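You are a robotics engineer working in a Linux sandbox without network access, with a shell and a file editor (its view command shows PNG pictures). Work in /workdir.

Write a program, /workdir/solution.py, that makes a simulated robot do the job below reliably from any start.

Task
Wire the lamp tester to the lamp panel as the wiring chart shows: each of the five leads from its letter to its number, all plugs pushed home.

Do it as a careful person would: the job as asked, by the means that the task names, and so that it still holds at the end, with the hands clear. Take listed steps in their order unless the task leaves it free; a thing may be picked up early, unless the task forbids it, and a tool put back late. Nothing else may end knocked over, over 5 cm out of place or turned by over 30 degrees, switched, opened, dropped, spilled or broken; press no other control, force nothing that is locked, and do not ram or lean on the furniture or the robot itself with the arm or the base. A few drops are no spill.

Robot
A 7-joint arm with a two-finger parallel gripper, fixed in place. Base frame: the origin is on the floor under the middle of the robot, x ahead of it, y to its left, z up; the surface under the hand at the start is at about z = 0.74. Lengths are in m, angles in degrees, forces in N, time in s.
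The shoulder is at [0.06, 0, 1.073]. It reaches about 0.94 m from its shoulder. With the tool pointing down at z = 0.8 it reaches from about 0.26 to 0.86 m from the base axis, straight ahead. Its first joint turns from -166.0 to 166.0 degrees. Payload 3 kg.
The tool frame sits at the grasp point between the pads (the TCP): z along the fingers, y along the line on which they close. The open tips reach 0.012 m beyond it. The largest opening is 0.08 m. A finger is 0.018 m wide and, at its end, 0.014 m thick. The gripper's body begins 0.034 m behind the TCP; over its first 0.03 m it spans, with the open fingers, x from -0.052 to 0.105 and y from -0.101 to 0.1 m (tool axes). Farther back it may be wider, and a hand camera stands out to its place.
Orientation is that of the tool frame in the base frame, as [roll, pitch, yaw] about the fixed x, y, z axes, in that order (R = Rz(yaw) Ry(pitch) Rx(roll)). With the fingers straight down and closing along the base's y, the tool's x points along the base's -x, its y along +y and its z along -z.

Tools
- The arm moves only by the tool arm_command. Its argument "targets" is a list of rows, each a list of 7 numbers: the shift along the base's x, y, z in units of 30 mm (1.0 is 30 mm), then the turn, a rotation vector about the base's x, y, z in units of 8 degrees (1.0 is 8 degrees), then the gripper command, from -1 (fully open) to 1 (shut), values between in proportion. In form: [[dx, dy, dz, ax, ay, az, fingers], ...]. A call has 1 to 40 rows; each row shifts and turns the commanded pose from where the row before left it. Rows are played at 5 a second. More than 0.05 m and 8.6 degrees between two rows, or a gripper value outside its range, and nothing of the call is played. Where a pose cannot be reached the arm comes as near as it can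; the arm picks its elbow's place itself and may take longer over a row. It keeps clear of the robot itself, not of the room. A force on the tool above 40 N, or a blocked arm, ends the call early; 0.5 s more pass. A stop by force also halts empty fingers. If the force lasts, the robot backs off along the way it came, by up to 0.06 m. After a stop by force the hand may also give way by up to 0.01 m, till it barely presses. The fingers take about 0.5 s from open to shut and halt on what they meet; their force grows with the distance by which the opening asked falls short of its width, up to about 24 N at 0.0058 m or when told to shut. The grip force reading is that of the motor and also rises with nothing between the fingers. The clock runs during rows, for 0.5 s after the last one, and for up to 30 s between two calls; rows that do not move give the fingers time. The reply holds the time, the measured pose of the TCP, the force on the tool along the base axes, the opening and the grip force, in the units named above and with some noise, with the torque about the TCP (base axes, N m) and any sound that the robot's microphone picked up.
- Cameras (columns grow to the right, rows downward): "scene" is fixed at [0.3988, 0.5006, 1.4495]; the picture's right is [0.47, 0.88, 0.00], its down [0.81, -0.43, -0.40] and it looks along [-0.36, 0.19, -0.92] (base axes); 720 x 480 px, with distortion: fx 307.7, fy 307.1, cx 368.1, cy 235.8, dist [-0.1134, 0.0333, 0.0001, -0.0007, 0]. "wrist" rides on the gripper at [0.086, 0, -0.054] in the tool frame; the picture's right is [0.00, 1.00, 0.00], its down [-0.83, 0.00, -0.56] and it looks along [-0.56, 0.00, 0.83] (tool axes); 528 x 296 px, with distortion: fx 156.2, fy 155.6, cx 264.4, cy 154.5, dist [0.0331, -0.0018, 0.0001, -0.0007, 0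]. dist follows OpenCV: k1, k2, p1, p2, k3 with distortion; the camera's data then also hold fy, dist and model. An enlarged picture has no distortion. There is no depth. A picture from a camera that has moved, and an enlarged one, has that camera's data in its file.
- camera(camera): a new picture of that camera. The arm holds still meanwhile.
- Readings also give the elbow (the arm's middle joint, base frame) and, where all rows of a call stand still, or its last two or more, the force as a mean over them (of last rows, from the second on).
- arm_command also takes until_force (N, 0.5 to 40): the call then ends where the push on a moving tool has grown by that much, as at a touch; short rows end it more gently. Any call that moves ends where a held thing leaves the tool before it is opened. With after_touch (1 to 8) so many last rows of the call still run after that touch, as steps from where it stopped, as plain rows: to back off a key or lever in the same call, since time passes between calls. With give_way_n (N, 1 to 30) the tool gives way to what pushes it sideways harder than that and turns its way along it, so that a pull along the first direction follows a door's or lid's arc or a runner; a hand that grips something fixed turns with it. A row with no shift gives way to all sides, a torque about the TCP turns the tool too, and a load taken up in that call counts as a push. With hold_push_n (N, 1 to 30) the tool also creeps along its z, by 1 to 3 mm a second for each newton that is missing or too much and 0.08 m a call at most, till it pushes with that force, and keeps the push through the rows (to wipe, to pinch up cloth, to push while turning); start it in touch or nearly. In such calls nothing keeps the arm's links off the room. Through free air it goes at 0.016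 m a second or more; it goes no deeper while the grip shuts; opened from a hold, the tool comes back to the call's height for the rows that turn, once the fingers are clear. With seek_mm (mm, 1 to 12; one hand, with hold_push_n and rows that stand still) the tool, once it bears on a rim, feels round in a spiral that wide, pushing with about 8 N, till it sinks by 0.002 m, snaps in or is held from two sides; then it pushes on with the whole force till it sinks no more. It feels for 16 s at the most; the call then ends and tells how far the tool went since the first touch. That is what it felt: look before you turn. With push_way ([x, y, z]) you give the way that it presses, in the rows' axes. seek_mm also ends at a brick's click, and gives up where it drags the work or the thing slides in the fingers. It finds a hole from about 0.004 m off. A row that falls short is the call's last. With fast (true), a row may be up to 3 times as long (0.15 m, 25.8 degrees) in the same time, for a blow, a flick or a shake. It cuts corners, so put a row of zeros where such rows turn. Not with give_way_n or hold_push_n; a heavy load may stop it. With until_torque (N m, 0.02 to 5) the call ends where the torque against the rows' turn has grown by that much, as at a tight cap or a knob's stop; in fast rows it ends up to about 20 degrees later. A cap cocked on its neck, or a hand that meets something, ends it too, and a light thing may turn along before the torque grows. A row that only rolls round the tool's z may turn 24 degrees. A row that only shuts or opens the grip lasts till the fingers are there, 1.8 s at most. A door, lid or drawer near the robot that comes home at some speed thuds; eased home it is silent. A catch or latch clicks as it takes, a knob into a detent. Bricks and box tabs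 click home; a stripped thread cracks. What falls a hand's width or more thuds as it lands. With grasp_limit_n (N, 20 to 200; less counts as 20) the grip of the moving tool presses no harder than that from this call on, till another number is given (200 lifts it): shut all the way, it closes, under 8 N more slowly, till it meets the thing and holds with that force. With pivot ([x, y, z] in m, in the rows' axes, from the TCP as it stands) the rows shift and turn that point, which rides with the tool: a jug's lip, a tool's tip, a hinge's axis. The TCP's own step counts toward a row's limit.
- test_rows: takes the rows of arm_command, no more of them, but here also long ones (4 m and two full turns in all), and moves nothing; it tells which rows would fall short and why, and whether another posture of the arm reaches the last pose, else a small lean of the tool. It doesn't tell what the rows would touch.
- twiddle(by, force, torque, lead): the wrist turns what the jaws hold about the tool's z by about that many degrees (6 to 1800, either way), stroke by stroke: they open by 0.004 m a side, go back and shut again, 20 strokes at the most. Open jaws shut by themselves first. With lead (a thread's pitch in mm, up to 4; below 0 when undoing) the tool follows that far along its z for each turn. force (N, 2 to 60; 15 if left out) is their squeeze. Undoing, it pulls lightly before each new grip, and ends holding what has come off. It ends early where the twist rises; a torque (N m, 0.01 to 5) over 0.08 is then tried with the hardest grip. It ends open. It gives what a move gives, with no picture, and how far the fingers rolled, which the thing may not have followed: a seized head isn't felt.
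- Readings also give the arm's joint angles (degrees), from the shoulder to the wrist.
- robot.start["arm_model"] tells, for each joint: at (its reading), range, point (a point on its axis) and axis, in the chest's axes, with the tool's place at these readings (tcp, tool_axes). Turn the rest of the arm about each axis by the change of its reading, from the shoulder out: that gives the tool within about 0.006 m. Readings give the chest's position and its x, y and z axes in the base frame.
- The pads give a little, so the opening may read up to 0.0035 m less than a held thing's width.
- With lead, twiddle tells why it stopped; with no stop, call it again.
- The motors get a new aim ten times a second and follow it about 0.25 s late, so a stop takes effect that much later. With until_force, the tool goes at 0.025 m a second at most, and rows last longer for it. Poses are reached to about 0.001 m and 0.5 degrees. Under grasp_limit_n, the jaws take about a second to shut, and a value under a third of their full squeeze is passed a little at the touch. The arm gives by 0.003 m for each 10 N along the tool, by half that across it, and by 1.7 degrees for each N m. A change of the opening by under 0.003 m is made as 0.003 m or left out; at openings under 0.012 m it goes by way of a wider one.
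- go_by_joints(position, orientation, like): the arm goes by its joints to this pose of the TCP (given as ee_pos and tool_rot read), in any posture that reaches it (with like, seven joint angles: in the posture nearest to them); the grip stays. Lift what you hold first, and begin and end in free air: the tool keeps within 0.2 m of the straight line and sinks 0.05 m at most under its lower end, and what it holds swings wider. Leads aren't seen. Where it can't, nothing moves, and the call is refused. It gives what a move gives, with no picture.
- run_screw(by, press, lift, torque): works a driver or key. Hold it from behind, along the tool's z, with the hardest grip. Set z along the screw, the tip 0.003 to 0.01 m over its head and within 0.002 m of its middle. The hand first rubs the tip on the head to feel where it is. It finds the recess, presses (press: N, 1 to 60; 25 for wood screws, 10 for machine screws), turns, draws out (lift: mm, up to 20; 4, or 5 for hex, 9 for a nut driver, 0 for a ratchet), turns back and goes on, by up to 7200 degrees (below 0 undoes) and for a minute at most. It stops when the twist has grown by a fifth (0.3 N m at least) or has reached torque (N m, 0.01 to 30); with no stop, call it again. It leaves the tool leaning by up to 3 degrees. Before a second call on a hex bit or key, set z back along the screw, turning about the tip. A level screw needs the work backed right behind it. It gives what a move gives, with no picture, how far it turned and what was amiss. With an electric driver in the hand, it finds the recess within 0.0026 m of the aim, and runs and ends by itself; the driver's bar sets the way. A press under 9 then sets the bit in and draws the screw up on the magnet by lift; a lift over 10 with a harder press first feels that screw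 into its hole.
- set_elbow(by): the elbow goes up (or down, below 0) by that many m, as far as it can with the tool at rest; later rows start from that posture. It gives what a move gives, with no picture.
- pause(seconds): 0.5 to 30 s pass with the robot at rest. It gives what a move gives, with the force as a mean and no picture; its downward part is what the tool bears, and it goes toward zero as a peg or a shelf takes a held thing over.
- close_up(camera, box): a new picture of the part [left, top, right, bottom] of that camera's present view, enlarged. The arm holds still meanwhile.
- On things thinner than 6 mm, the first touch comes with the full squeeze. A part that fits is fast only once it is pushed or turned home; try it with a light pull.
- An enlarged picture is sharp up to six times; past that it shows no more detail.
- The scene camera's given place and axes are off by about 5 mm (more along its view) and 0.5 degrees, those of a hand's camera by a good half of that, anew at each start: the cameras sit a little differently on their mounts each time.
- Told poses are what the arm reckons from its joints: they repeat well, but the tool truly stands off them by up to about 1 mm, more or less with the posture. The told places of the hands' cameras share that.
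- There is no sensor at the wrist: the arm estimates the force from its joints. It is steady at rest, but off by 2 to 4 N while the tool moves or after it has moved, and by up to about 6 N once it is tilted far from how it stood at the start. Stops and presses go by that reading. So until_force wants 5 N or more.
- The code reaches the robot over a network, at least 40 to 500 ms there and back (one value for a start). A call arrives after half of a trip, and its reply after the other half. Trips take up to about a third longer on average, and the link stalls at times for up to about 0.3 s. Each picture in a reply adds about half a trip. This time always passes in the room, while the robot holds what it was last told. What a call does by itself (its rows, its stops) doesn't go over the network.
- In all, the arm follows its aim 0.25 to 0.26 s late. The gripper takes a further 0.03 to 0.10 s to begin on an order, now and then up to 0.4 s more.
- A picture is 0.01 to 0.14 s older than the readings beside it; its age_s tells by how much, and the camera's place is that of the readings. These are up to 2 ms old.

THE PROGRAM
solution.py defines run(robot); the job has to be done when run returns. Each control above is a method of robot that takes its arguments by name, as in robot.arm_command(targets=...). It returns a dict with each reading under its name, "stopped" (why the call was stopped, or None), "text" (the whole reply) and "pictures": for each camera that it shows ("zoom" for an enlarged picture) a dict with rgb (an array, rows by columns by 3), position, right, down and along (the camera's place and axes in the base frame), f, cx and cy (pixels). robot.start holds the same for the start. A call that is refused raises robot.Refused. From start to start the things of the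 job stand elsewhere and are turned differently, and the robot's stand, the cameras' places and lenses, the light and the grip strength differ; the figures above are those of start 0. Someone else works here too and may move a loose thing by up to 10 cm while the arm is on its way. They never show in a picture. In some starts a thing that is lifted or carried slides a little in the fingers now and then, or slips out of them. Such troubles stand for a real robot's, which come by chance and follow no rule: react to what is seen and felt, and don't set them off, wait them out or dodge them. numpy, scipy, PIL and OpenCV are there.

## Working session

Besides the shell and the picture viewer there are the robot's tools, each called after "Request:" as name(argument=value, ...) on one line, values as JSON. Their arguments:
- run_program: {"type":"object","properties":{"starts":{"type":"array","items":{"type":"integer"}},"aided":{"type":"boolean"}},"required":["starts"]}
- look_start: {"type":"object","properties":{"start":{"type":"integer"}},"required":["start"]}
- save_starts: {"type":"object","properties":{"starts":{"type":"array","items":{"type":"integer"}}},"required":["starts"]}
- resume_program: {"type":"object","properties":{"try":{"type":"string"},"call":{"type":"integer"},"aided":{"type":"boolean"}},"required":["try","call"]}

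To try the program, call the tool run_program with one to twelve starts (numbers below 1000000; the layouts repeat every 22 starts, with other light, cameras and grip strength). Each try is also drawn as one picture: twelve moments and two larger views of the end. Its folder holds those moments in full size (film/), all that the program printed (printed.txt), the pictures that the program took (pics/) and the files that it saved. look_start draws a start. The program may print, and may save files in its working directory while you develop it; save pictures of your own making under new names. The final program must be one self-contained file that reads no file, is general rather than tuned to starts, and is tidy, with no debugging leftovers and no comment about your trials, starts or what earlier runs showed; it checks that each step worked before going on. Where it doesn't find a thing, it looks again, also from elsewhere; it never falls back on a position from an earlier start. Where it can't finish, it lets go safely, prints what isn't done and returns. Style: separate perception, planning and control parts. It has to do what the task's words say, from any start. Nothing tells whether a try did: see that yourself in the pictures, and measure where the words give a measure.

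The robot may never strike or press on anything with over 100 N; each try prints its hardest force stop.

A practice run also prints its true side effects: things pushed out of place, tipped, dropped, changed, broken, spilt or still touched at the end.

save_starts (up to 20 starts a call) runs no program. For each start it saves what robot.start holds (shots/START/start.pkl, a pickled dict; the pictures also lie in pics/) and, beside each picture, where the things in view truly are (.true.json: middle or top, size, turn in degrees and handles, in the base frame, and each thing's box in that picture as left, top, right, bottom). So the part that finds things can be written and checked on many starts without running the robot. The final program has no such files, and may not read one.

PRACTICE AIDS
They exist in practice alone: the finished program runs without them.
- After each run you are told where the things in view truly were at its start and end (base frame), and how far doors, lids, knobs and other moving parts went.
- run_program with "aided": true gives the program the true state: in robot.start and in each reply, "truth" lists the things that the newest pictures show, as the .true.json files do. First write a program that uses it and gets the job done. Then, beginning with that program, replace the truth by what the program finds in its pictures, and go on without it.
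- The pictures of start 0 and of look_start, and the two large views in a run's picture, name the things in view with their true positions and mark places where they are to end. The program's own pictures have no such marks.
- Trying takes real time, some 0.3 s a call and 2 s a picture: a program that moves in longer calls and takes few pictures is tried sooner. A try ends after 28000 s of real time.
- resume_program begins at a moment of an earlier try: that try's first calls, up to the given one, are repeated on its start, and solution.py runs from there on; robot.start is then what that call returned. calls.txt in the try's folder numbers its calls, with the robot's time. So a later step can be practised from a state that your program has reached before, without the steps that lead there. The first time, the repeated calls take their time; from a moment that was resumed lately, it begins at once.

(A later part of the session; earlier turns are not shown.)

```bash
cd /workdir && ls && wc -l src/*.py && cat mk.sh && cat src/00_head.py src/50_plan.py
```

```text
base.py
cam.py
dbg_tail.py
dev.py
e1.py
e2.py
e3.py
ed.py
ev.py
exp1.py
hook.py
lg.sh
lg2.sh
lib.py
mk.sh
mont.py
pics
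runs
shots
sol_keep.py
solution.py
src
src_015
src_019
start0
t1.py
t10.py
t11.py
t12.py
t13.py
t14.py
t15.py
t16.py
t17.py
t18.py
t19.py
t2.py
t20.py
t21.py
t3.py
t4.py
t5.py
t6.py
t7.py
t8.py
t9.py
v
viz.py
  166 src/00_head.py
   98 src/10_view.py
  144 src/20_boxes.py
   83 src/30_chart.py
  234 src/40_leads.py
  120 src/45_plugs.py
  508 src/50_plan.py
  156 src/60_arm.py
  375 src/70_work.py
 1884 total
cat src/*.py > lib.py
cat lib.py hook.py > solution.py
"""Wire the lamp tester to the lamp panel as the wiring chart shows.

The file has four parts: the shapes of the things, perception, planning and control.
Lengths are in metres and angles in degrees, in the base frame unless told otherwise.
"""
import re
from collections import Counter
from dataclasses import dataclass, replace
from functools import cache
from itertools import combinations, compress, islice, permutations, product

import cv2
import numpy as np
from scipy import ndimage
from scipy.optimize import least_squares
from scipy.spatial.transform import Rotation

# ======================================================================================
# Shapes of the things
# ======================================================================================

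UP = np.array([0.0, 0.0, 1.0])
BENCH_Z = 0.74

BOX_LENGTH, BOX_DEPTH, BOX_HEIGHT = 0.204, 0.078, 0.086
SOCKET_PITCH, SOCKET_HEIGHT, RING_RADIUS = 0.038, 0.040, 0.009
SOCKET_OFFSETS = SOCKET_PITCH * np.arange(-2, 3)
LAMP_WIDTH, LAMP_LENGTH, LAMP_HEIGHT = 0.013, 0.060, 0.088

PLUG_RADIUS, BODY_HALF = 0.006, 0.014
PIN_RADIUS, PIN_END, BOOT_END = 0.0026, 0.024, -0.024
CORD_RADIUS, LEAD_LENGTH = 0.0016, 0.478
SAG_START, SAG_END = 0.048, 0.186
COLOURS = ("red", "yellow", "green", "blue", "white")

CAMERA_PLACE = np.array([0.086, 0.0, -0.054])


def level(heading):
    """The horizontal unit vector with that heading."""
    return np.array([np.cos(np.radians(heading)), np.sin(np.radians(heading)), 0.0])


def heading_of(vector):
    return float(np.degrees(np.arctan2(vector[1], vector[0])))


def wrap(angle):
    return (angle + 180.0) % 360.0 - 180.0


def block_corners(low, high):
    return np.array([[x, y, z] for x in (low[0], high[0]) for y in (low[1], high[1])
                     for z in (low[2], high[2])])


def finger_blocks(opening):
    """Each finger's pad and link, as the low and high corners of blocks in the tool frame."""
    blocks = []
    for side in (-1.0, 1.0):
        for wide, inner, outer, back, front in ((0.009, 0.0, 0.0145, -0.007, 0.012),
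                                                (0.0105, 0.008, 0.021, -0.016, -0.007),
                                                (0.0105, 0.008, 0.026, -0.034, -0.016)):
            span = sorted([side * (opening / 2 + inner), side * (opening / 2 + outer)])
            blocks.append((np.array([-wide, span[0], back]), np.array([wide, span[1], front])))
    return blocks


@dataclass(frozen=True)
class Frame:
    """The place of a thing and its axes, as columns. A plug's are its pin, its left and its up."""
    origin: np.ndarray
    axes: np.ndarray

    @classmethod
    def level(cls, origin, heading):
        return cls(origin, np.column_stack([level(heading), level(heading + 90.0), UP]))

    def at(self, local):
        return self.origin + np.asarray(local) @ self.axes.T

    def local(self, points):
        return (np.asarray(points) - self.origin) @ self.axes

    def carrying(self, inner):
        """A frame that is given within this one, as seen from the room."""
        return Frame(self.at(inner.origin), self.axes @ inner.axes)

    def holding(self, outer):
        """A frame of the room, as seen from within this one."""
        return Frame(self.local(outer.origin), self.axes.T @ outer.axes)


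@dataclass(frozen=True)
class Pose:
    """A pose of the TCP, the camera towards the heading.

    The fingers point down, tipped forward by tilt; the wrist then leans to the left by lean.
    The heading is not wrapped, so that it also tells which way round the wrist is turned.
    """
    position: np.ndarray
    heading: float
    tilt: float = 0.0
    lean: float = 0.0

    @property
    def axes(self):
        angles = [self.heading, 180.0 - self.lean, self.tilt]
        return Rotation.from_euler("ZXY", angles, degrees=True).as_matrix()

    @property
    def frame(self):
        return Frame(self.position, self.axes)

    def shifted(self, shift):
        return replace(self, position=self.position + shift)

    def towards(self, other, share):
        return Pose(*(mine + share * (theirs - mine) for mine, theirs in (
            (self.position, other.position), (self.heading, other.heading),
            (self.tilt, other.tilt), (self.lean, other.lean))))

    def placing(self, local, point):
        """The same orientation, with that point of the tool at this point of the room."""
        return replace(self, position=point - self.axes @ local)


@dataclass
class Box:
    """A box with five sockets: the middle socket, and the heading that leads into it."""
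    centre: np.ndarray
    heading: float

    @property
    def inward(self):
        return level(self.heading)

    @property
    def right(self):
        return level(self.heading - 90.0)

    def socket(self, index):
        return self.centre + SOCKET_OFFSETS[index] * self.right


@dataclass(eq=False)
class Socket:
    """A socket, the colour of the lead that belongs in it, and whether a plug sits in it."""
    name: str
    mouth: Frame
    colour: str
    filled: bool = False

    @property
    def heading(self):
        return heading_of(self.mouth.axes[:, 0])

    def plug(self, gap=0.0, roll=0.0):
        """Where a plug is that stands that far short of home."""
        axes = self.mouth.axes @ Rotation.from_euler("x", -roll, degrees=True).as_matrix()
        return Frame(self.mouth.at([-BODY_HALF - gap, 0.0, 0.0]), axes)


class Trouble(Exception):
    """A step did not work."""

# ======================================================================================
# Planning
# ======================================================================================

HAND_BLOCKS = [((-0.022, -0.103, -0.060), (0.022, 0.103, -0.034)),
               ((-0.031, -0.103, -0.110), (0.031, 0.103, -0.060)),
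               ((-0.053, -0.025, -0.081), (-0.022, 0.025, -0.045)),
               ((0.022, -0.018, -0.091), (0.111, 0.018, -0.051))]
TRAVEL_HEIGHT, CARRY_HEIGHT = 0.108, 0.072
LOW_TIPS, HIGH_TIPS, CORD_TIPS = 0.0012, 0.0044, 0.0004
OVERTRAVEL = 0.016
USUAL_TILT = 29.0
USUAL_HOLD = Pose(np.array([-0.006, 0.0, 0.0095]), 0.0, USUAL_TILT).frame.holding(Frame.level(np.zeros(3), 0.0))
DRAPE_KNEE, DRAPE_LEG = 0.075, 0.167
TRAIL = np.array([0.0, -0.015, -0.03, -0.045])


@cache
def hand_points(opening):
    """Points all over the outside of the hand, in the tool frame."""
    points = []
    for low, high in finger_blocks(opening) + HAND_BLOCKS:
        spans = [np.linspace(a, b, int((b - a) / 0.006) + 2) for a, b in zip(low, high)]
        grid = np.reshape(np.meshgrid(*spans), (3, -1)).T
        points.append(grid[((grid == low) | (grid == high)).any(1)])
    return np.vstack(points)


def pad_drop(tilt):
    """How far the pads' lowest corner lies below the TCP."""
    return 0.012 * np.cos(np.radians(tilt)) + 0.009 * np.sin(np.radians(tilt))


def pad_span(tilt, height):
    """From where to where, ahead of the TCP, the pads reach within that height of their tips."""
    sine, cosine = np.sin(np.radians(tilt)), np.cos(np.radians(tilt))
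    corner = 0.012 * sine - 0.009 * cosine
    return corner - height * sine / cosine, corner + min(height * cosine / max(sine, 1e-6), 0.018 * cosine)


class Room:
    """The bench, the boxes and their sockets: what the hand must clear and where it can go."""

    def __init__(self, boxes, sockets, shoulder):
        self.boxes, self.sockets, self.shoulder = boxes, sockets, shoulder
        self.heading = boxes[0].heading + wrap(boxes[1].heading - boxes[0].heading) / 2
        self.front = Frame.level((boxes[0].centre + boxes[1].centre) / 2 - UP * SOCKET_HEIGHT, self.heading)
        self.bench = self.front.origin[2]

    @property
    def filled(self):
        return [socket for socket in self.sockets if socket.filled]

    @property
    def wired(self):
        """The colours of the leads that have both plugs in."""
        return [colour for colour in COLOURS if all(socket.filled for socket in self.ends(colour))]

    def ends(self, colour):
        return [socket for socket in self.sockets if socket.colour == colour]

    def partner(self, socket):
        return next(other for other in self.ends(socket.colour) if other is not socket)

    def spot(self, right, out, height=0.0):
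        """A point to the right of the boxes' middle, out from their fronts and above the bench."""
        return self.front.at([-out, -right, height])

    def right(self, point):
        return -self.front.local(point)[..., 1]

    def out(self, point):
        return -self.front.local(point)[..., 0]

    def raised(self, pose, height):
        return pose.shifted(UP * (self.bench + height - pose.position[2]))

    def unwound(self, heading, point):
        """That heading as the wrist must turn to it over the point."""
        least = heading_of(point) + 20.0
        return least + (heading - least) % 360.0

    def reaches(self, pose):
        """Whether the arm is long enough for the pose and its wrist turns that far."""
        tool = pose.axes[:, 2]
        flange = pose.position - 0.21 * tool - self.shoulder
        along = flange @ tool
        stretch = np.hypot(along, np.linalg.norm(flange - along * tool) - 0.088)
        return stretch < 0.713 and 44.0 - 0.4 * pose.tilt < pose.heading - heading_of(pose.position) < 375.0

    def clearance(self, pose, opening, plugged):
        """How far the hand, coming down into the pose, stays from the boxes and from plugs in those sockets."""
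        points = pose.frame.at(hand_points(round(opening, 3)))
        gaps = []
        for box in self.boxes:
            local = Frame.level(box.centre, box.heading).local(points)
            beyond = np.column_stack([-local[:, 0], np.abs(local[:, 1]) - BOX_LENGTH / 2,
                                      local[:, 2] - (LAMP_HEIGHT - SOCKET_HEIGHT)])
            gaps.append(beyond.max(1).min())
        for socket in plugged:
            local = socket.mouth.local(points)
            local[:, 2] = np.maximum(local[:, 2], 0.0)
            for length, radius in ((2 * BODY_HALF, PLUG_RADIUS), (BODY_HALF - BOOT_END, 0.003)):
                beside = local - np.outer(np.clip(local[:, 0], radius - length, 0.0), [1.0, 0.0, 0.0])
                gaps.append(np.linalg.norm(beside, axis=1).min() - radius + 0.001)
        return min(gaps)

    def free(self, pose, opening):
        return self.reaches(pose) and self.clearance(pose, opening, self.filled) > 0.004

    def leaning(self, pose_at):
        """The first pose in reach as the wrist leans more and more to either side, or None."""
        poses = (pose_at(side * lean) for lean in range(0, 29, 2) for side in (1.0, -1.0))
        return next((pose for pose in poses if self.reaches(pose)), None)

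    def plugging(self, socket, held=USUAL_HOLD):
        """The pose that holds a plug home in the socket, leaning no more than the reach asks for."""
        pitch = np.degrees(np.arctan2(held.axes[2, 0], held.axes[0, 0]))
        heading = self.unwound(socket.heading, socket.mouth.origin)
        pushed = self.leaning(lambda lean: Pose(UP, heading, pitch, lean).placing(
            held.origin, socket.plug(-OVERTRAVEL).origin))
        return pushed and pushed.placing(held.origin, socket.plug().origin)

    def drape(self, colour):
        """The corners of the V in which a lead comes to lie once both its plugs are in."""
        first, second = [socket.mouth.origin for socket in self.ends(colour)]
        out = -level(self.heading)
        depth = np.sqrt(max(DRAPE_LEG ** 2 - ((second - first) ** 2).sum() / 4, 0.0))
        return np.array([first, first + DRAPE_KNEE * out, (first + second) / 2 + (DRAPE_KNEE + depth) * out,
                         second + DRAPE_KNEE * out, second])

    def drape_gaps(self, bench, colours):
        """How far each cell of a map lies outside the Vs of those leads."""
        inside = np.zeros(bench.sheet.shape, np.uint8)
        for colour in colours:
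            cv2.fillPoly(inside, [np.round(bench.sheet.cells(self.drape(colour))).astype(np.int32)], 1)
        return bench.distances(inside > 0)

    def snugness(self, bench, cord_gaps, trails, sockets):
        """From 0 to 1 for each row of points, how near plugged cords or plugs in those sockets come to it."""
        gaps = bench.read(cord_gaps, trails)
        for socket in sockets:
            ahead, aside, _ = np.moveaxis(socket.mouth.local(trails), -1, 0)
            gaps = np.minimum(gaps, np.hypot(aside, np.maximum(-ahead - 0.05, 0.0)) - 0.012)
        return ramp(-gaps.min(-1), -0.035, -0.018)

    def blocks(self, colour, socket):
        """Whether that lead's plugs would be in the way of the hand at the socket."""
        pose = self.plugging(socket)
        return pose is not None and self.clearance(pose, 0.02, self.ends(colour)) < 0.004


@dataclass
class Grasp:
    """A way to take hold of a lead at or near one of its plugs.

    The open fingers come down at entry and slide from there to pose, which pushes crossing
    cords and neighbours off the plug. lying is where the plug is taken to be once the pads have lined it up,
    or once its cord is drawn straight. It is drawn back by draw before it is lifted. along is
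    how far along the cord the fingers are from the plug, or 0 where they take the plug itself.
    """
    plug: Plug
    entry: Pose
    pose: Pose
    opening: float
    lying: Frame
    draw: float
    cost: float
    along: float = 0.0

    @property
    def on_cord(self):
        return self.along > 0.0

    @property
    def held(self):
        """The plug in the tool frame."""
        return self.pose.frame.holding(self.lying)


class Grasps:
    """The ways to take one plug, rated by what lies round it and by what has been tried there."""

    def __init__(self, room, bench, plug, tried):
        self.room, self.bench, self.plug, self.tried = room, bench, plug, tried
        loose = not bench.hanging[plug.colour].any()
        self.cord = bench.cord(plug.colour, plug.at(BOOT_END), plug.heading + 180.0, 0.36 if loose else 0.24)
        own = (bench.stroke(plug.at(np.array([-0.010, 0.020])), 0.018) | bench.stroke(self.cord[:60], 0.008)
               | bench.stroke(np.vstack([plug.at(-0.010), self.cord[:2]]), 0.012))
        pin = bench.stroke(plug.at(np.array([0.017, 0.023])), 0.008)
        shades = {colour: lead * ~pin for colour, lead in bench.leads.items()}
< truncated lines 419-490 >
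...se.heading, tilt, opening, CORD_TIPS)
                + self.repetition(pose) + 0.3 + 0.002 * index + 0.004 * tilt + 10.0 * opening)
        return Grasp(plug, pose, pose, opening, Frame.level(point + length * level(heading), heading), 0.008, cost, along)

    def in_room(self, grasps):
        for grasp in sorted(grasps, key=lambda grasp: grasp.cost):
            if (self.room.free(grasp.pose, grasp.opening) and self.room.free(grasp.entry, grasp.opening)
                    and (grasp.on_cord or self.room.out(grasp.lying.at([PIN_END, 0.0, 0.0])) > -0.003)):
                yield grasp

    def for_plugging(self, socket):
        """Grasps from which the plug can go straight into the socket, best first."""
        ways = [(offset, 0.0) for offset in (-0.0035, -0.006, -0.0085, -0.011)]
        ways += [(-0.006, slide) for slide in (0.01, 0.017, 0.024, 0.031, 0.042, 0.054)]
        grasps = [self.on_body(offset, skew, tilt, tips, slide=slide, cost=12.0 * abs(offset + 0.006)
                               + 0.006 * abs(tilt - USUAL_TILT) + 0.1 * (slide > 0.0) + 5.0 * slide)
                  for offset, slide in ways for skew in range(-36, 37, 12)
                  for tilt in (22.0, USUAL_TILT, 38.0) for tips in (LOW_TIPS, HIGH_TIPS)]
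        for grasp in self.in_room(grasps):
            end = self.room.plugging(socket, grasp.held)
            if end is not None and abs(end.heading - grasp.pose.heading) < 130.0:
                yield grasp

    def for_carrying(self):
        """Grasps by which the plug can be laid elsewhere, best first."""
        return self.in_room(self.on_body(offset, skew + flip, tilt, tips, 0.5 + 10.0 * abs(offset + 0.003)
                                         + 0.002 * tilt + 0.0005 * flip)
                            for offset in (-0.011, -0.006, 0.0, 0.006, 0.011) for skew in (-20, 0, 20)
                            for flip in (0, 180) for tilt in (0.0, 25.0) for tips in (LOW_TIPS, HIGH_TIPS))

    def for_dragging(self):
        """Grasps on the cord, by which the plug can be drawn out from under other leads: the best at each place."""
        bench = self.bench
        lying = ((bench.read(bench.hanging[self.plug.colour], self.cord) < 0.01)
                 | (np.arange(len(self.cord)) < 12)) & (bench.read(bench.distances(~bench.top), self.cord) > 0.008)
        for index, flip in product(range(2, len(self.cord) - 2, 2), (0, 180)):
            if lying[index]:
                yield from islice(self.in_room(self.on_cord(index, flip + skew, tilt)
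                                               for skew in (0, -30, 30) for tilt in (0.0, 25.0)), 1)


@dataclass
class Job:
    """A plug and the socket that it is to go into, or None where it is only to be moved clear.

    other_end is where the lead's other plug is, if that is known.
    """
    plug: Plug
    socket: Socket | None
    other_end: Frame | None


class Spots:
    """The places where a plug may be left, so that it can be plugged in from there."""

    def __init__(self, room, bench, job):
        self.room, self.bench, self.job = room, bench, job
        colour = job.plug.colour
        barred = bench.opened(bench.foreign | ~bench.top, 0.002)
        others = np.max([lead for other, lead in bench.leads.items() if other != colour], axis=0)
        self.space = bench.distances(barred | bench.opened((others > 0.5) | ~bench.seen, 0.002))
        self.safety, self.crowded = bench.distances(barred), bench.distances(bench.foreign) < 0.03
        self.cord_gaps = bench.cord_gaps(colour)
        coming = room.wired if job.socket else [other for other in COLOURS if other != colour]
        self.cover = ramp(-room.drape_gaps(bench, coming), -0.055, -0.02)
        centres = np.array([room.spot(right, out, PLUG_RADIUS) for right in np.arange(-0.21, 0.225, 0.01)
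                            for out in np.arange(0.06, 0.295, 0.01)])
        self.centres = centres[bench.read(self.safety, centres) > 0.025]

    def badness(self, centres, pointing):
        """How badly plugs would lie there: close to other things, or where plugged cords come to lie."""
        bench = self.bench
        gaps = np.min([bench.read(self.space, centres + ahead * pointing) for ahead in (-0.025, -0.008, 0.008)], 0)
        trails = centres[:, None] + TRAIL[:, None] * pointing[:, None]
        snug = np.maximum(self.room.snugness(bench, self.cord_gaps, trails, self.room.filled),
                          bench.read(self.cover, centres))
        return 40.0 * np.maximum(0.028 - gaps, 0.0) + (0.5 if self.job.socket else 1.5) * snug

    def costs(self, grasp, centres, headings):
        """A good spot is clear and near, and the hand crosses no plugged cord on the way.

        The less sure a grasp is to hold just one lead, the shorter the way has to be.
        """
        room, bench, plug, start = self.room, self.bench, grasp.plug, grasp.pose.position
        pointing = np.column_stack([np.cos(np.radians(headings)), np.sin(np.radians(headings)), 0.0 * headings])
        hands = centres + grasp.lying.local(start)[0] * pointing
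        ways = start + (hands - start)[:, None] * np.linspace(0.0, 1.1, 70)[:, None]
        travel = np.linalg.norm(hands - start, axis=1)
        costs = (self.badness(centres, pointing) + 1.5 * np.linalg.norm(centres - plug.centre, axis=1)
                 + 0.001 * np.abs(wrap(headings - plug.heading)) + 0.003 * np.abs(wrap(headings - room.heading))
                 + 1.2 * bench.read(self.cord_gaps < 0.003, ways).max(1) + 100.0 * bench.read(self.crowded, hands)
                 + 100.0 * np.maximum(room.right(hands) - max(room.right(start), BOX_LENGTH + 0.02), 0.0)
                 + 100.0 * ramp(grasp.cost, 1.5, 2.5) * np.maximum(travel - 0.08, 0.0))
        return costs if self.job.other_end is None else costs + self.other_end_costs(grasp, centres, hands, travel)

    def other_end_costs(self, grasp, centres, hands, travel):
        """A plugged end must not be pulled tight. A loose one is drawn along, and has to lie well too.

        A loose lead is best pulled by its bend: cord beyond the fingers would buckle.
        """
        room, other = self.room, self.job.other_end
        span = np.linalg.norm(other.origin - hands, axis=1)
        slack = LEAD_LENGTH - grasp.along - span
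        costs = 0.3 * ((room.right(centres) - room.right(other.origin))
                       * (room.right(grasp.plug.centre) - room.right(other.origin)) < 0.0)
        if any(socket.filled for socket in room.ends(grasp.plug.colour)):
            return costs + 2.0 * np.maximum(0.2 - slack, 0.0) + 100.0 * np.maximum(0.1 - slack, 0.0)
        pointing = (other.origin - hands) / span[:, None]
        twins = other.origin + pointing * np.minimum(slack - 0.012, 0.0)[:, None]
        drawn = slack < 0.0
        beside = np.maximum(0.04 - np.linalg.norm(twins - centres, axis=1), 0.0) * np.where(drawn, 10.0, 40.0)
        beyond = max(abs(LEAD_LENGTH / 2 - grasp.along) - 0.015, 0.0)
        return (costs + 25.0 * travel * beyond + beside + 0.7 * self.badness(twins, pointing)
                + 100.0 * (drawn & (self.bench.read(self.safety, twins) < 0.025)))

    def best(self, grasp):
        """The whole cost of moving the plug by this grasp and the pose that leaves it there; or None."""
        room, plug, centres = self.room, grasp.plug, self.centres
        centres = centres[np.linalg.norm(plug.centre - centres, axis=1) > 0.03]
        if grasp.on_cord:
            pulled = np.degrees(np.arctan2(*(plug.centre - centres)[:, 1::-1].T))
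            usable = np.abs(wrap(pulled - heading_of(plug.centre - grasp.pose.position))) < 60.0
            centres, headings = centres[usable], pulled[usable]
        else:
            centres, headings = np.repeat(centres, 3, 0), room.heading + np.tile([-20.0, 0.0, 20.0], len(centres))
        costs = self.costs(grasp, centres, headings) if len(centres) else np.zeros(0)
        height = grasp.pose.position[2] - room.bench + (0.006 if grasp.on_cord else 0.001)
        for n in np.argsort(costs)[:100]:
            turn = wrap(headings[n] - heading_of(grasp.lying.axes[:, 0]))
            pose = replace(grasp.pose, heading=grasp.pose.heading + turn).placing(grasp.held.origin, centres[n])
            pose = room.raised(pose, height)
            again = Pose(centres[n] + 0.01 * UP, room.unwound(headings[n], centres[n]), USUAL_TILT)
            if costs[n] < 5.0 and room.free(pose, grasp.opening) and room.free(again, 0.02):
                return grasp.cost + costs[n], pose
        return None


class Planner:
    """Chooses what to do next, and remembers what has not worked."""

    def __init__(self, room):
        self.room = room
        self.tried, self.attempts, self.phantoms, self.moved = [], [], [], Counter()
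        self.blocking = {(first, later) for first, later in permutations(COLOURS, 2)
                         if any(room.blocks(first, socket) for socket in room.ends(later))}

    def loose_plugs(self, bench):
        """For each lead that is not done, those of its plugs that are seen on the bench."""
        def doubt(plug):
            return 0.25 * plug.count_in(self.phantoms) + 0.03 * plug.count_in(self.attempts) - plug.score
        counts = Counter(socket.colour for socket in self.room.sockets if not socket.filled)
        return {colour: sorted(bench.plugs(colour), key=doubt)[:count] for colour, count in counts.items()}

    def next_end(self, bench, plugs):
        """The cost and the job of going on with a lead, if possible without crossing it.

        Plugging in one end draws the other plug back a little, and leaves no cord to drag it by.
        So a second plug that lies close to plugged cords is first moved clear of them.
        """
        room, options = self.room, []
        cord_gaps = bench.cord_gaps(plugs[0].colour)
        for plug in plugs:
            grasps = Grasps(room, bench, plug, self.tried)
            twin = next((other for other in plugs if other is not plug), None)
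            for socket in room.ends(plug.colour):
                if socket.filled:
                    continue
                direct, partner = next(grasps.for_plugging(socket), None), room.partner(socket)
                cost = 0.5 * min(direct.cost if direct else np.inf, 1.5) + 0.4 * plug.count_in(self.attempts)
                if partner.filled:
                    cost, job = cost - 3.0, Job(plug, socket, partner.plug())
                elif twin is None:
                    cost, job = cost + 1.0, Job(plug, socket, None)
                else:
                    start, end, other, other_socket = room.right(np.array(
                        [plug.centre, socket.mouth.origin, twin.centre, partner.mouth.origin]))
                    crossings = np.count_nonzero(np.diff(np.sign([start - other, end - other, end - other_socket])))
                    snug = room.snugness(bench, cord_gaps, twin.at(TRAIL), [socket, *room.filled])
                    cost += 0.9 * crossings + 0.5 * abs(end - start) + 0.4 * snug
                    clear_first = snug > 0.5 and self.may_clear(twin)
                    job = Job(twin, None, plug.frame) if clear_first else Job(plug, socket, twin.frame)
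                options.append((cost, job))
        return min(options, key=lambda option: option[0])

    def order(self, bench, loose, starts):
        """The order of the leads in which their cords come to lie over the fewest loose plugs."""
        shades = {colour: ramp(-self.room.drape_gaps(bench, [colour]), -0.04, -0.02) for colour in starts}
        cover = {(colour, later): bench.read(shades[colour], [plug.centre for plug in loose[later]]).max()
                 for colour, later in permutations(starts, 2)}

        def cost(order):
            covered = sum(max(cover[colour, later] for colour in order[:n]) for n, later in enumerate(order) if n)
            return starts[order[0]][0] + covered + 5.0 * len(self.blocking & set(combinations(order, 2)))
        return min(permutations(starts), key=cost)

    def may_clear(self, plug):
        return plug.score > 0.65 and plug.count_in(self.attempts) < 2 and self.moved[plug.colour] < 3

    def clearing(self, bench, plugs, earlier):
        """The job of pulling a loose lead out of where the cords of those earlier leads lie or will lie; or None."""
        room, colour = self.room, plugs[0].colour
        gaps = bench.read(room.drape_gaps(bench, earlier), [plug.centre for plug in plugs])
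        snug = room.snugness(bench, bench.cord_gaps(colour), np.array([plug.at(TRAIL) for plug in plugs]), room.filled)
        in_the_way = (gaps < (0.005 if self.moved[colour] else 0.03)) | (snug > 0.5)
        covered = [plug for plug in compress(plugs, in_the_way) if self.may_clear(plug)]
        if not covered or any(socket.filled for socket in room.ends(colour)):
            return None
        plug = min(covered, key=lambda plug: room.out(plug.centre))
        return Job(plug, None, next((twin.frame for twin in plugs if twin is not plug), None))

    def next_job(self, bench):
        """Finishes a lead that is begun. Else it first clears the leads that would get under plugged cords."""
        room, loose = self.room, self.loose_plugs(bench)
        starts = {colour: self.next_end(bench, plugs) for colour, plugs in loose.items() if plugs}
        if not starts:
            return None
        order = self.order(bench, loose, starts)
        job = starts[order[0]][1]
        if any(socket.filled for socket in room.ends(job.plug.colour)):
            return job
        clearings = (self.clearing(bench, loose[colour], [*room.wired, *order[:n]]) for n, colour in enumerate(order))
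        return next(filter(None, clearings), job)

    def ways(self, job, bench, near, plug):
        """Grasps for the job, best first, each with the pose to leave the plug in, or None to plug it in.

        bench is the view of the whole bench and near is the close one. plug is what that showed,
        or None; then the lead can still be taken by its cord.
        """
        room = self.room
        wide, ways, moves = Grasps(room, bench, job.plug, self.tried), [], []
        if plug is not None:
            again = Grasps(room, bench, replace(plug, centre=bench.shown(plug.centre)), self.tried)
            wide = again if len(again.cord) > len(wide.cord) - 4 else wide
            close = Grasps(room, near, plug, self.tried)
            moves = [*islice(close.for_carrying(), 12), *close.for_dragging()]
            if job.socket:
                ways = [(grasp.cost, grasp, None) for grasp in islice(close.for_plugging(job.socket), 12)]
        spots = Spots(room, bench, job)
        for grasp in [*moves, *wide.for_dragging()]:
            move = spots.best(grasp)
            if move is not None and (job.socket and plug or grasp.cost < 1.5):
                ways.append((move[0] + 0.15 * self.moved[job.plug.colour], grasp, move[1]))
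        return [(grasp, pose) for _, grasp, pose in sorted(ways, key=lambda way: way[0])]
```

```bash
cd /workdir && sed -n 155,250p src/50_plan.py
```

```text
    """A way to take hold of a lead at or near one of its plugs.

    The open fingers come down at entry and slide from there to pose, which pushes crossing
    cords and neighbours off the plug. lying is where the plug is taken to be once the pads have lined it up,
    or once its cord is drawn straight. It is drawn back by draw before it is lifted. along is
    how far along the cord the fingers are from the plug, or 0 where they take the plug itself.
    """
    plug: Plug
    entry: Pose
    pose: Pose
    opening: float
    lying: Frame
    draw: float
    cost: float
    along: float = 0.0

    @property
    def on_cord(self):
        return self.along > 0.0

    @property
    def held(self):
        """The plug in the tool frame."""
        return self.pose.frame.holding(self.lying)


class Grasps:
    """The ways to take one plug, rated by what lies round it and by what has been tried there."""

    def __init__(self, room, bench, plug, tried):
        self.room, self.bench, self.plug, self.tried = room, bench, plug, tried
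        loose = not bench.hanging[plug.colour].any()
        self.cord = bench.cord(plug.colour, plug.at(BOOT_END), plug.heading + 180.0, 0.36 if loose else 0.24)
        own = (bench.stroke(plug.at(np.array([-0.010, 0.020])), 0.018) | bench.stroke(self.cord[:60], 0.008)
               | bench.stroke(np.vstack([plug.at(-0.010), self.cord[:2]]), 0.012))
        pin = bench.stroke(plug.at(np.array([0.017, 0.023])), 0.008)
        shades = {colour: lead * ~pin for colour, lead in bench.leads.items()}
        shades[plug.colour] = bench.plumbed(plug.colour, bench.shades[plug.colour] * ~own)
        leads = np.max(list(shades.values()), axis=0)
        hanging = np.max([shades[colour] * (bench.hanging[colour] > 0.01) for colour in COLOURS], axis=0)
        bulky = bench.opened((leads > 0.5) | (bench.foreign & ~own), 0.009)
        bulky |= (bench.grey > 0.5) & (bench.distances(bulky) < 0.012) & ~own & bench.top
        spine = bench.stroke(plug.at(np.array([BOOT_END - 0.004, 0.012])), 0.005)
        riding = np.max([shade * (bench.distances(bench.opened(shade > 0.5, 0.002) & spine) < 0.03)
                         for shade in shades.values()], axis=0)
        self.body_layers = np.dstack([leads, hanging, bulky, riding]).astype(np.float32)
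        harmful = np.max([shade for colour, shade in shades.items() if colour != plug.colour or not loose], axis=0)
        self.cord_layers = np.dstack([harmful, hanging, bulky, riding]).astype(np.float32)
        aheads = np.arange(0.0, 0.0341, 0.002)
        across = np.array([bench.read(leads, plug.at(aheads, left)) for left in (-0.005, 0.0, 0.005)])
        self.foremost_crossing = aheads[across.mean(0) > 0.25].max(initial=-1.0)

    def clutter(self, layers, point, heading, tilt, opening, tips, slide=0.0):
        """What would get under the fingers, which costs up to 1, or between them, which costs 3.

        The layers show leads, cords that hang from sockets, bulky things and cords that ride on the plug.
        """
        outer = opening / 2 + 0.016
        ahead, aside = np.meshgrid(np.arange(-0.024 - slide, 0.0181, 0.001), np.arange(-outer, outer, 0.001))
        points = Frame.level(point, heading).at(np.dstack([ahead, aside, 0.0 * ahead]))
        leads, hanging, bulky, riding = cv2.split(cv2.remap(
            layers, self.bench.sheet.cells(points).astype(np.float32), None, cv2.INTER_LINEAR))

        def within(height, swept=0.0):
            back, front = pad_span(tilt, height)
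            return (ahead > back - swept - 0.0015) & (ahead < front + 0.0015)
        areas, weights = np.transpose([
            (leads[within(0.003)].sum() / 20.0, 1.0 if tips < 0.004 else 0.15),
            (leads[within(0.003, slide)].sum() / 60.0, 0.1 * (slide > 0.0)),
            (leads[within(0.014) & (np.abs(aside) < 0.005)].sum() / 20.0, 3.0),
            (hanging[within(0.028)].sum() / 25.0, 0.4),
            (hanging[within(0.028) & (np.abs(aside) < opening / 2 + 0.002)].sum() / 20.0, 2.0),
            (riding[within(0.014) & (np.abs(aside) < opening / 2 + 0.002)].sum() / 20.0, 2.0),
            (bulky[within(0.014)].sum() / 20.0, 3.0),
            (bulky[within(0.014, slide)].sum() / 200.0, 0.2 * (slide > 0.0))])
        return float((np.minimum(areas, 1.0) + 0.05 * areas) @ weights)

    def pose(self, point, heading, tilt, tips):
        position = np.array([*point[:2], self.room.bench + tips + pad_drop(tilt)])
        return Pose(position, self.room.unwound(heading, point), tilt)

    def repetition(self, pose):
        """What it costs that grasps like this one have been tried before."""
        return sum(0.5 * np.exp(-(np.linalg.norm(old.position - pose.position) / 0.006) ** 2
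                                - ((old.heading - pose.heading) / 25.0) ** 2) for old in self.tried)

    def on_body(self, offset, skew, tilt, tips, cost, slide=0.0):
        plug, slant = self.plug, (skew + 90.0) % 180.0 - 90.0
        angle = np.radians(abs(slant))
        opening = 2 * (PLUG_RADIUS / np.cos(angle) + 0.014 * np.tan(angle) + 0.004)
        pose = self.pose(plug.at(offset), plug.heading + skew, tilt, tips)
        entry = pose.shifted(slide * level(plug.heading))
        lying = Frame.level(plug.at(offset) - offset * level(plug.heading + slant), plug.heading + slant)
        cost += (self.clutter(self.body_layers, plug.at(offset + slide), pose.heading, tilt, opening, tips, slide)
                 + self.repetition(entry) + 0.4 * angle + 0.2 * (tips > LOW_TIPS) + 2.0 * ramp(-plug.score, -0.75, -0.55))
        draw = 0.036 if self.foremost_crossing > offset + slide else 0.008
```

```bash
cd /workdir && cat src/60_arm.py
```

```text
# ======================================================================================
# Control
# ======================================================================================

class Arm:
    """Moves the tool through poses, works the fingers and takes pictures."""

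    def __init__(self, robot):
        self.robot = robot
        self.reply = robot.start
        self.opening = float(robot.start["width"])
        self.mount = np.zeros(6)
        self.sounds = []
        self.shoulder = np.add(robot.start["chest position"], robot.start["arm_model"]["point"][1])
        self.lens = robot.start["pictures"]["wrist"]
        self.camera_in_tool = self.frame.holding(camera_frame(self.lens))
        self.tool_in_camera = camera_frame(self.lens).holding(self.frame)
        azimuth = heading_of(self.position)
        heading = azimuth + (heading_of(self.axes[:, 0]) - azimuth - 40.0) % 360.0 + 40.0
        self.pose = Pose(self.position, heading)
        self.aim = (self.position, self.pose.axes)

    @property
    def position(self):
        return np.array(self.reply["ee_pos"], float)

    @property
    def axes(self):
        return Rotation.from_euler("xyz", self.reply["tool_rot"], degrees=True).as_matrix()

    @property
    def frame(self):
        return Frame(self.position, self.axes)

    @property
    def width(self):
        return float(self.reply["width"])

    @property
    def force(self):
        return np.array(self.reply["ft_force"], float)

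    def row(self, shift=(0.0, 0.0, 0.0), turn=(0.0, 0.0, 0.0)):
        grip = float(np.clip(1.0 - self.opening / 0.04, -1.0, 1.0))
        return [*map(float, np.divide(shift, 0.03)), *map(float, np.divide(turn, 8.0)), grip]

    def steps(self, poses, stride, turn):
        """The poses that the rows end in, on the way through the given ones."""
        steps, last = [], self.pose
        for pose in poses:
            angle = np.linalg.norm([pose.heading - last.heading, pose.tilt - last.tilt,
                                    pose.lean - last.lean])
            distance = np.linalg.norm(pose.position - last.position)
            count = int(max(1, np.ceil(distance / stride), np.ceil(angle / turn)))
            steps += [last.towards(pose, (n + 1) / count) for n in range(count)]
            last = pose
        return steps

    def rows(self, steps):
        rows, (position, axes) = [], self.aim
        for step in steps:
            turn = Rotation.from_matrix(step.axes @ axes.T).as_rotvec(degrees=True)
            rows.append(self.row(step.position - position, turn))
            position, axes = step.position, step.axes
        return rows

    def send(self, rows, **options):
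        self.reply = self.robot.arm_command(targets=rows, **options)
        if self.reply.get("heard"):
            self.sounds += re.findall("[a-z]+", str(self.reply["heard"]))

    def heard(self, sound):
        """Whether that sound was heard since it was last asked for."""
        count = len(self.sounds)
        self.sounds = [other for other in self.sounds if other != sound]
        return len(self.sounds) < count

    def in_reach(self, *poses):
        rows = self.rows(self.steps(poses, 0.06, 20.0))
        return len(rows) <= 40 and "every row is in reach" in self.robot.test_rows(targets=rows)["text"]

    def move(self, *poses, stride=0.03, turn=6.5, **options):
        """Goes through the poses; tells whether it got to the last without being stopped."""
        steps = self.steps(poses, stride, turn)
        for first in range(0, len(steps), 40):
            part = steps[first:first + 40]
            self.send(self.rows(part), **options)
            if self.reply["stopped"] or "out of reach" in self.reply["text"]:
                self.take_over(part)
                return False
            self.pose, self.aim = part[-1], (part[-1].position, part[-1].axes)
        return True

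    def take_over(self, steps):
        """Goes on from where the tool truly is, after a move that fell short."""
        def miss(step):
            return (np.linalg.norm(step.position - self.position)
                    + 0.1 * np.linalg.norm(step.axes - self.axes))
        self.pose = replace(min([self.pose, *steps], key=miss), position=self.position)
        self.aim = (self.position, self.axes)

    def go(self, *poses, **options):
        if not self.move(*poses, **options):
            raise Trouble(f"the arm fell short: {self.reply['stopped'] or 'out of reach'}")

    def settle(self):
        """Takes out what is left between the pose asked and the pose reached, in free air."""
        for _ in range(4):
            shift = np.linalg.norm(self.pose.position - self.position)
            turn = np.degrees(Rotation.from_matrix(self.pose.axes @ self.axes.T).magnitude())
            if shift < 0.0004 and turn < 0.5:
                return
            if shift > 0.04 or turn > 30.0:
                break
            self.aim = (self.position, self.axes)
            count = int(max(shift / 0.02, turn / 6.0)) + 1
            row = np.array(self.rows([self.pose])[0])
            row[:6] *= 0.85 / count
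            self.send([row.tolist()] * count + [self.row()])
            self.aim = (self.pose.position, self.pose.axes)
        if np.linalg.norm(self.pose.position - self.position) > 0.002:
            raise Trouble("the arm is held off its aim")

    def ease(self):
        """Takes the aim back to where the tool is, so that it no longer presses."""
        self.move(replace(self.pose, position=self.position))

    def rest(self):
        self.send([self.row()])

    def grip(self, opening):
        if opening != self.opening:
            self.opening = opening
            self.send([self.row()])

    def look(self, points=None):
        """A view from the hand camera, enlarged as far as still shows all the points."""
        self.rest()
        if points is None:
            picture = self.robot.camera(camera="wrist")["pictures"]["wrist"]
        else:
            picture = self.robot.close_up(camera="wrist", box=self.zoom_box(points))["pictures"]["zoom"]
        return View(picture, self.mount, (camera_frame(picture).carrying(self.tool_in_camera), self.width))

    def zoom_box(self, points):
        camera = self.frame.carrying(self.camera_in_tool)
        told = dict(self.lens, position=camera.origin, **dict(zip(("right", "down", "along"), camera.axes.T)))
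        size = np.array(self.lens["rgb"].shape[1::-1])
        pixels = np.clip(View(told, self.mount).pixels(points), 0, size)
        low, high = pixels.min(0), pixels.max(0)
        half = size / 2 * np.clip(((high - low) / size).max(), 1 / 6, 1.0)
        middle = np.clip((low + high) / 2, half, size - half)
        return [int(round(edge)) for edge in (*(middle - half), *(middle + half))]
```

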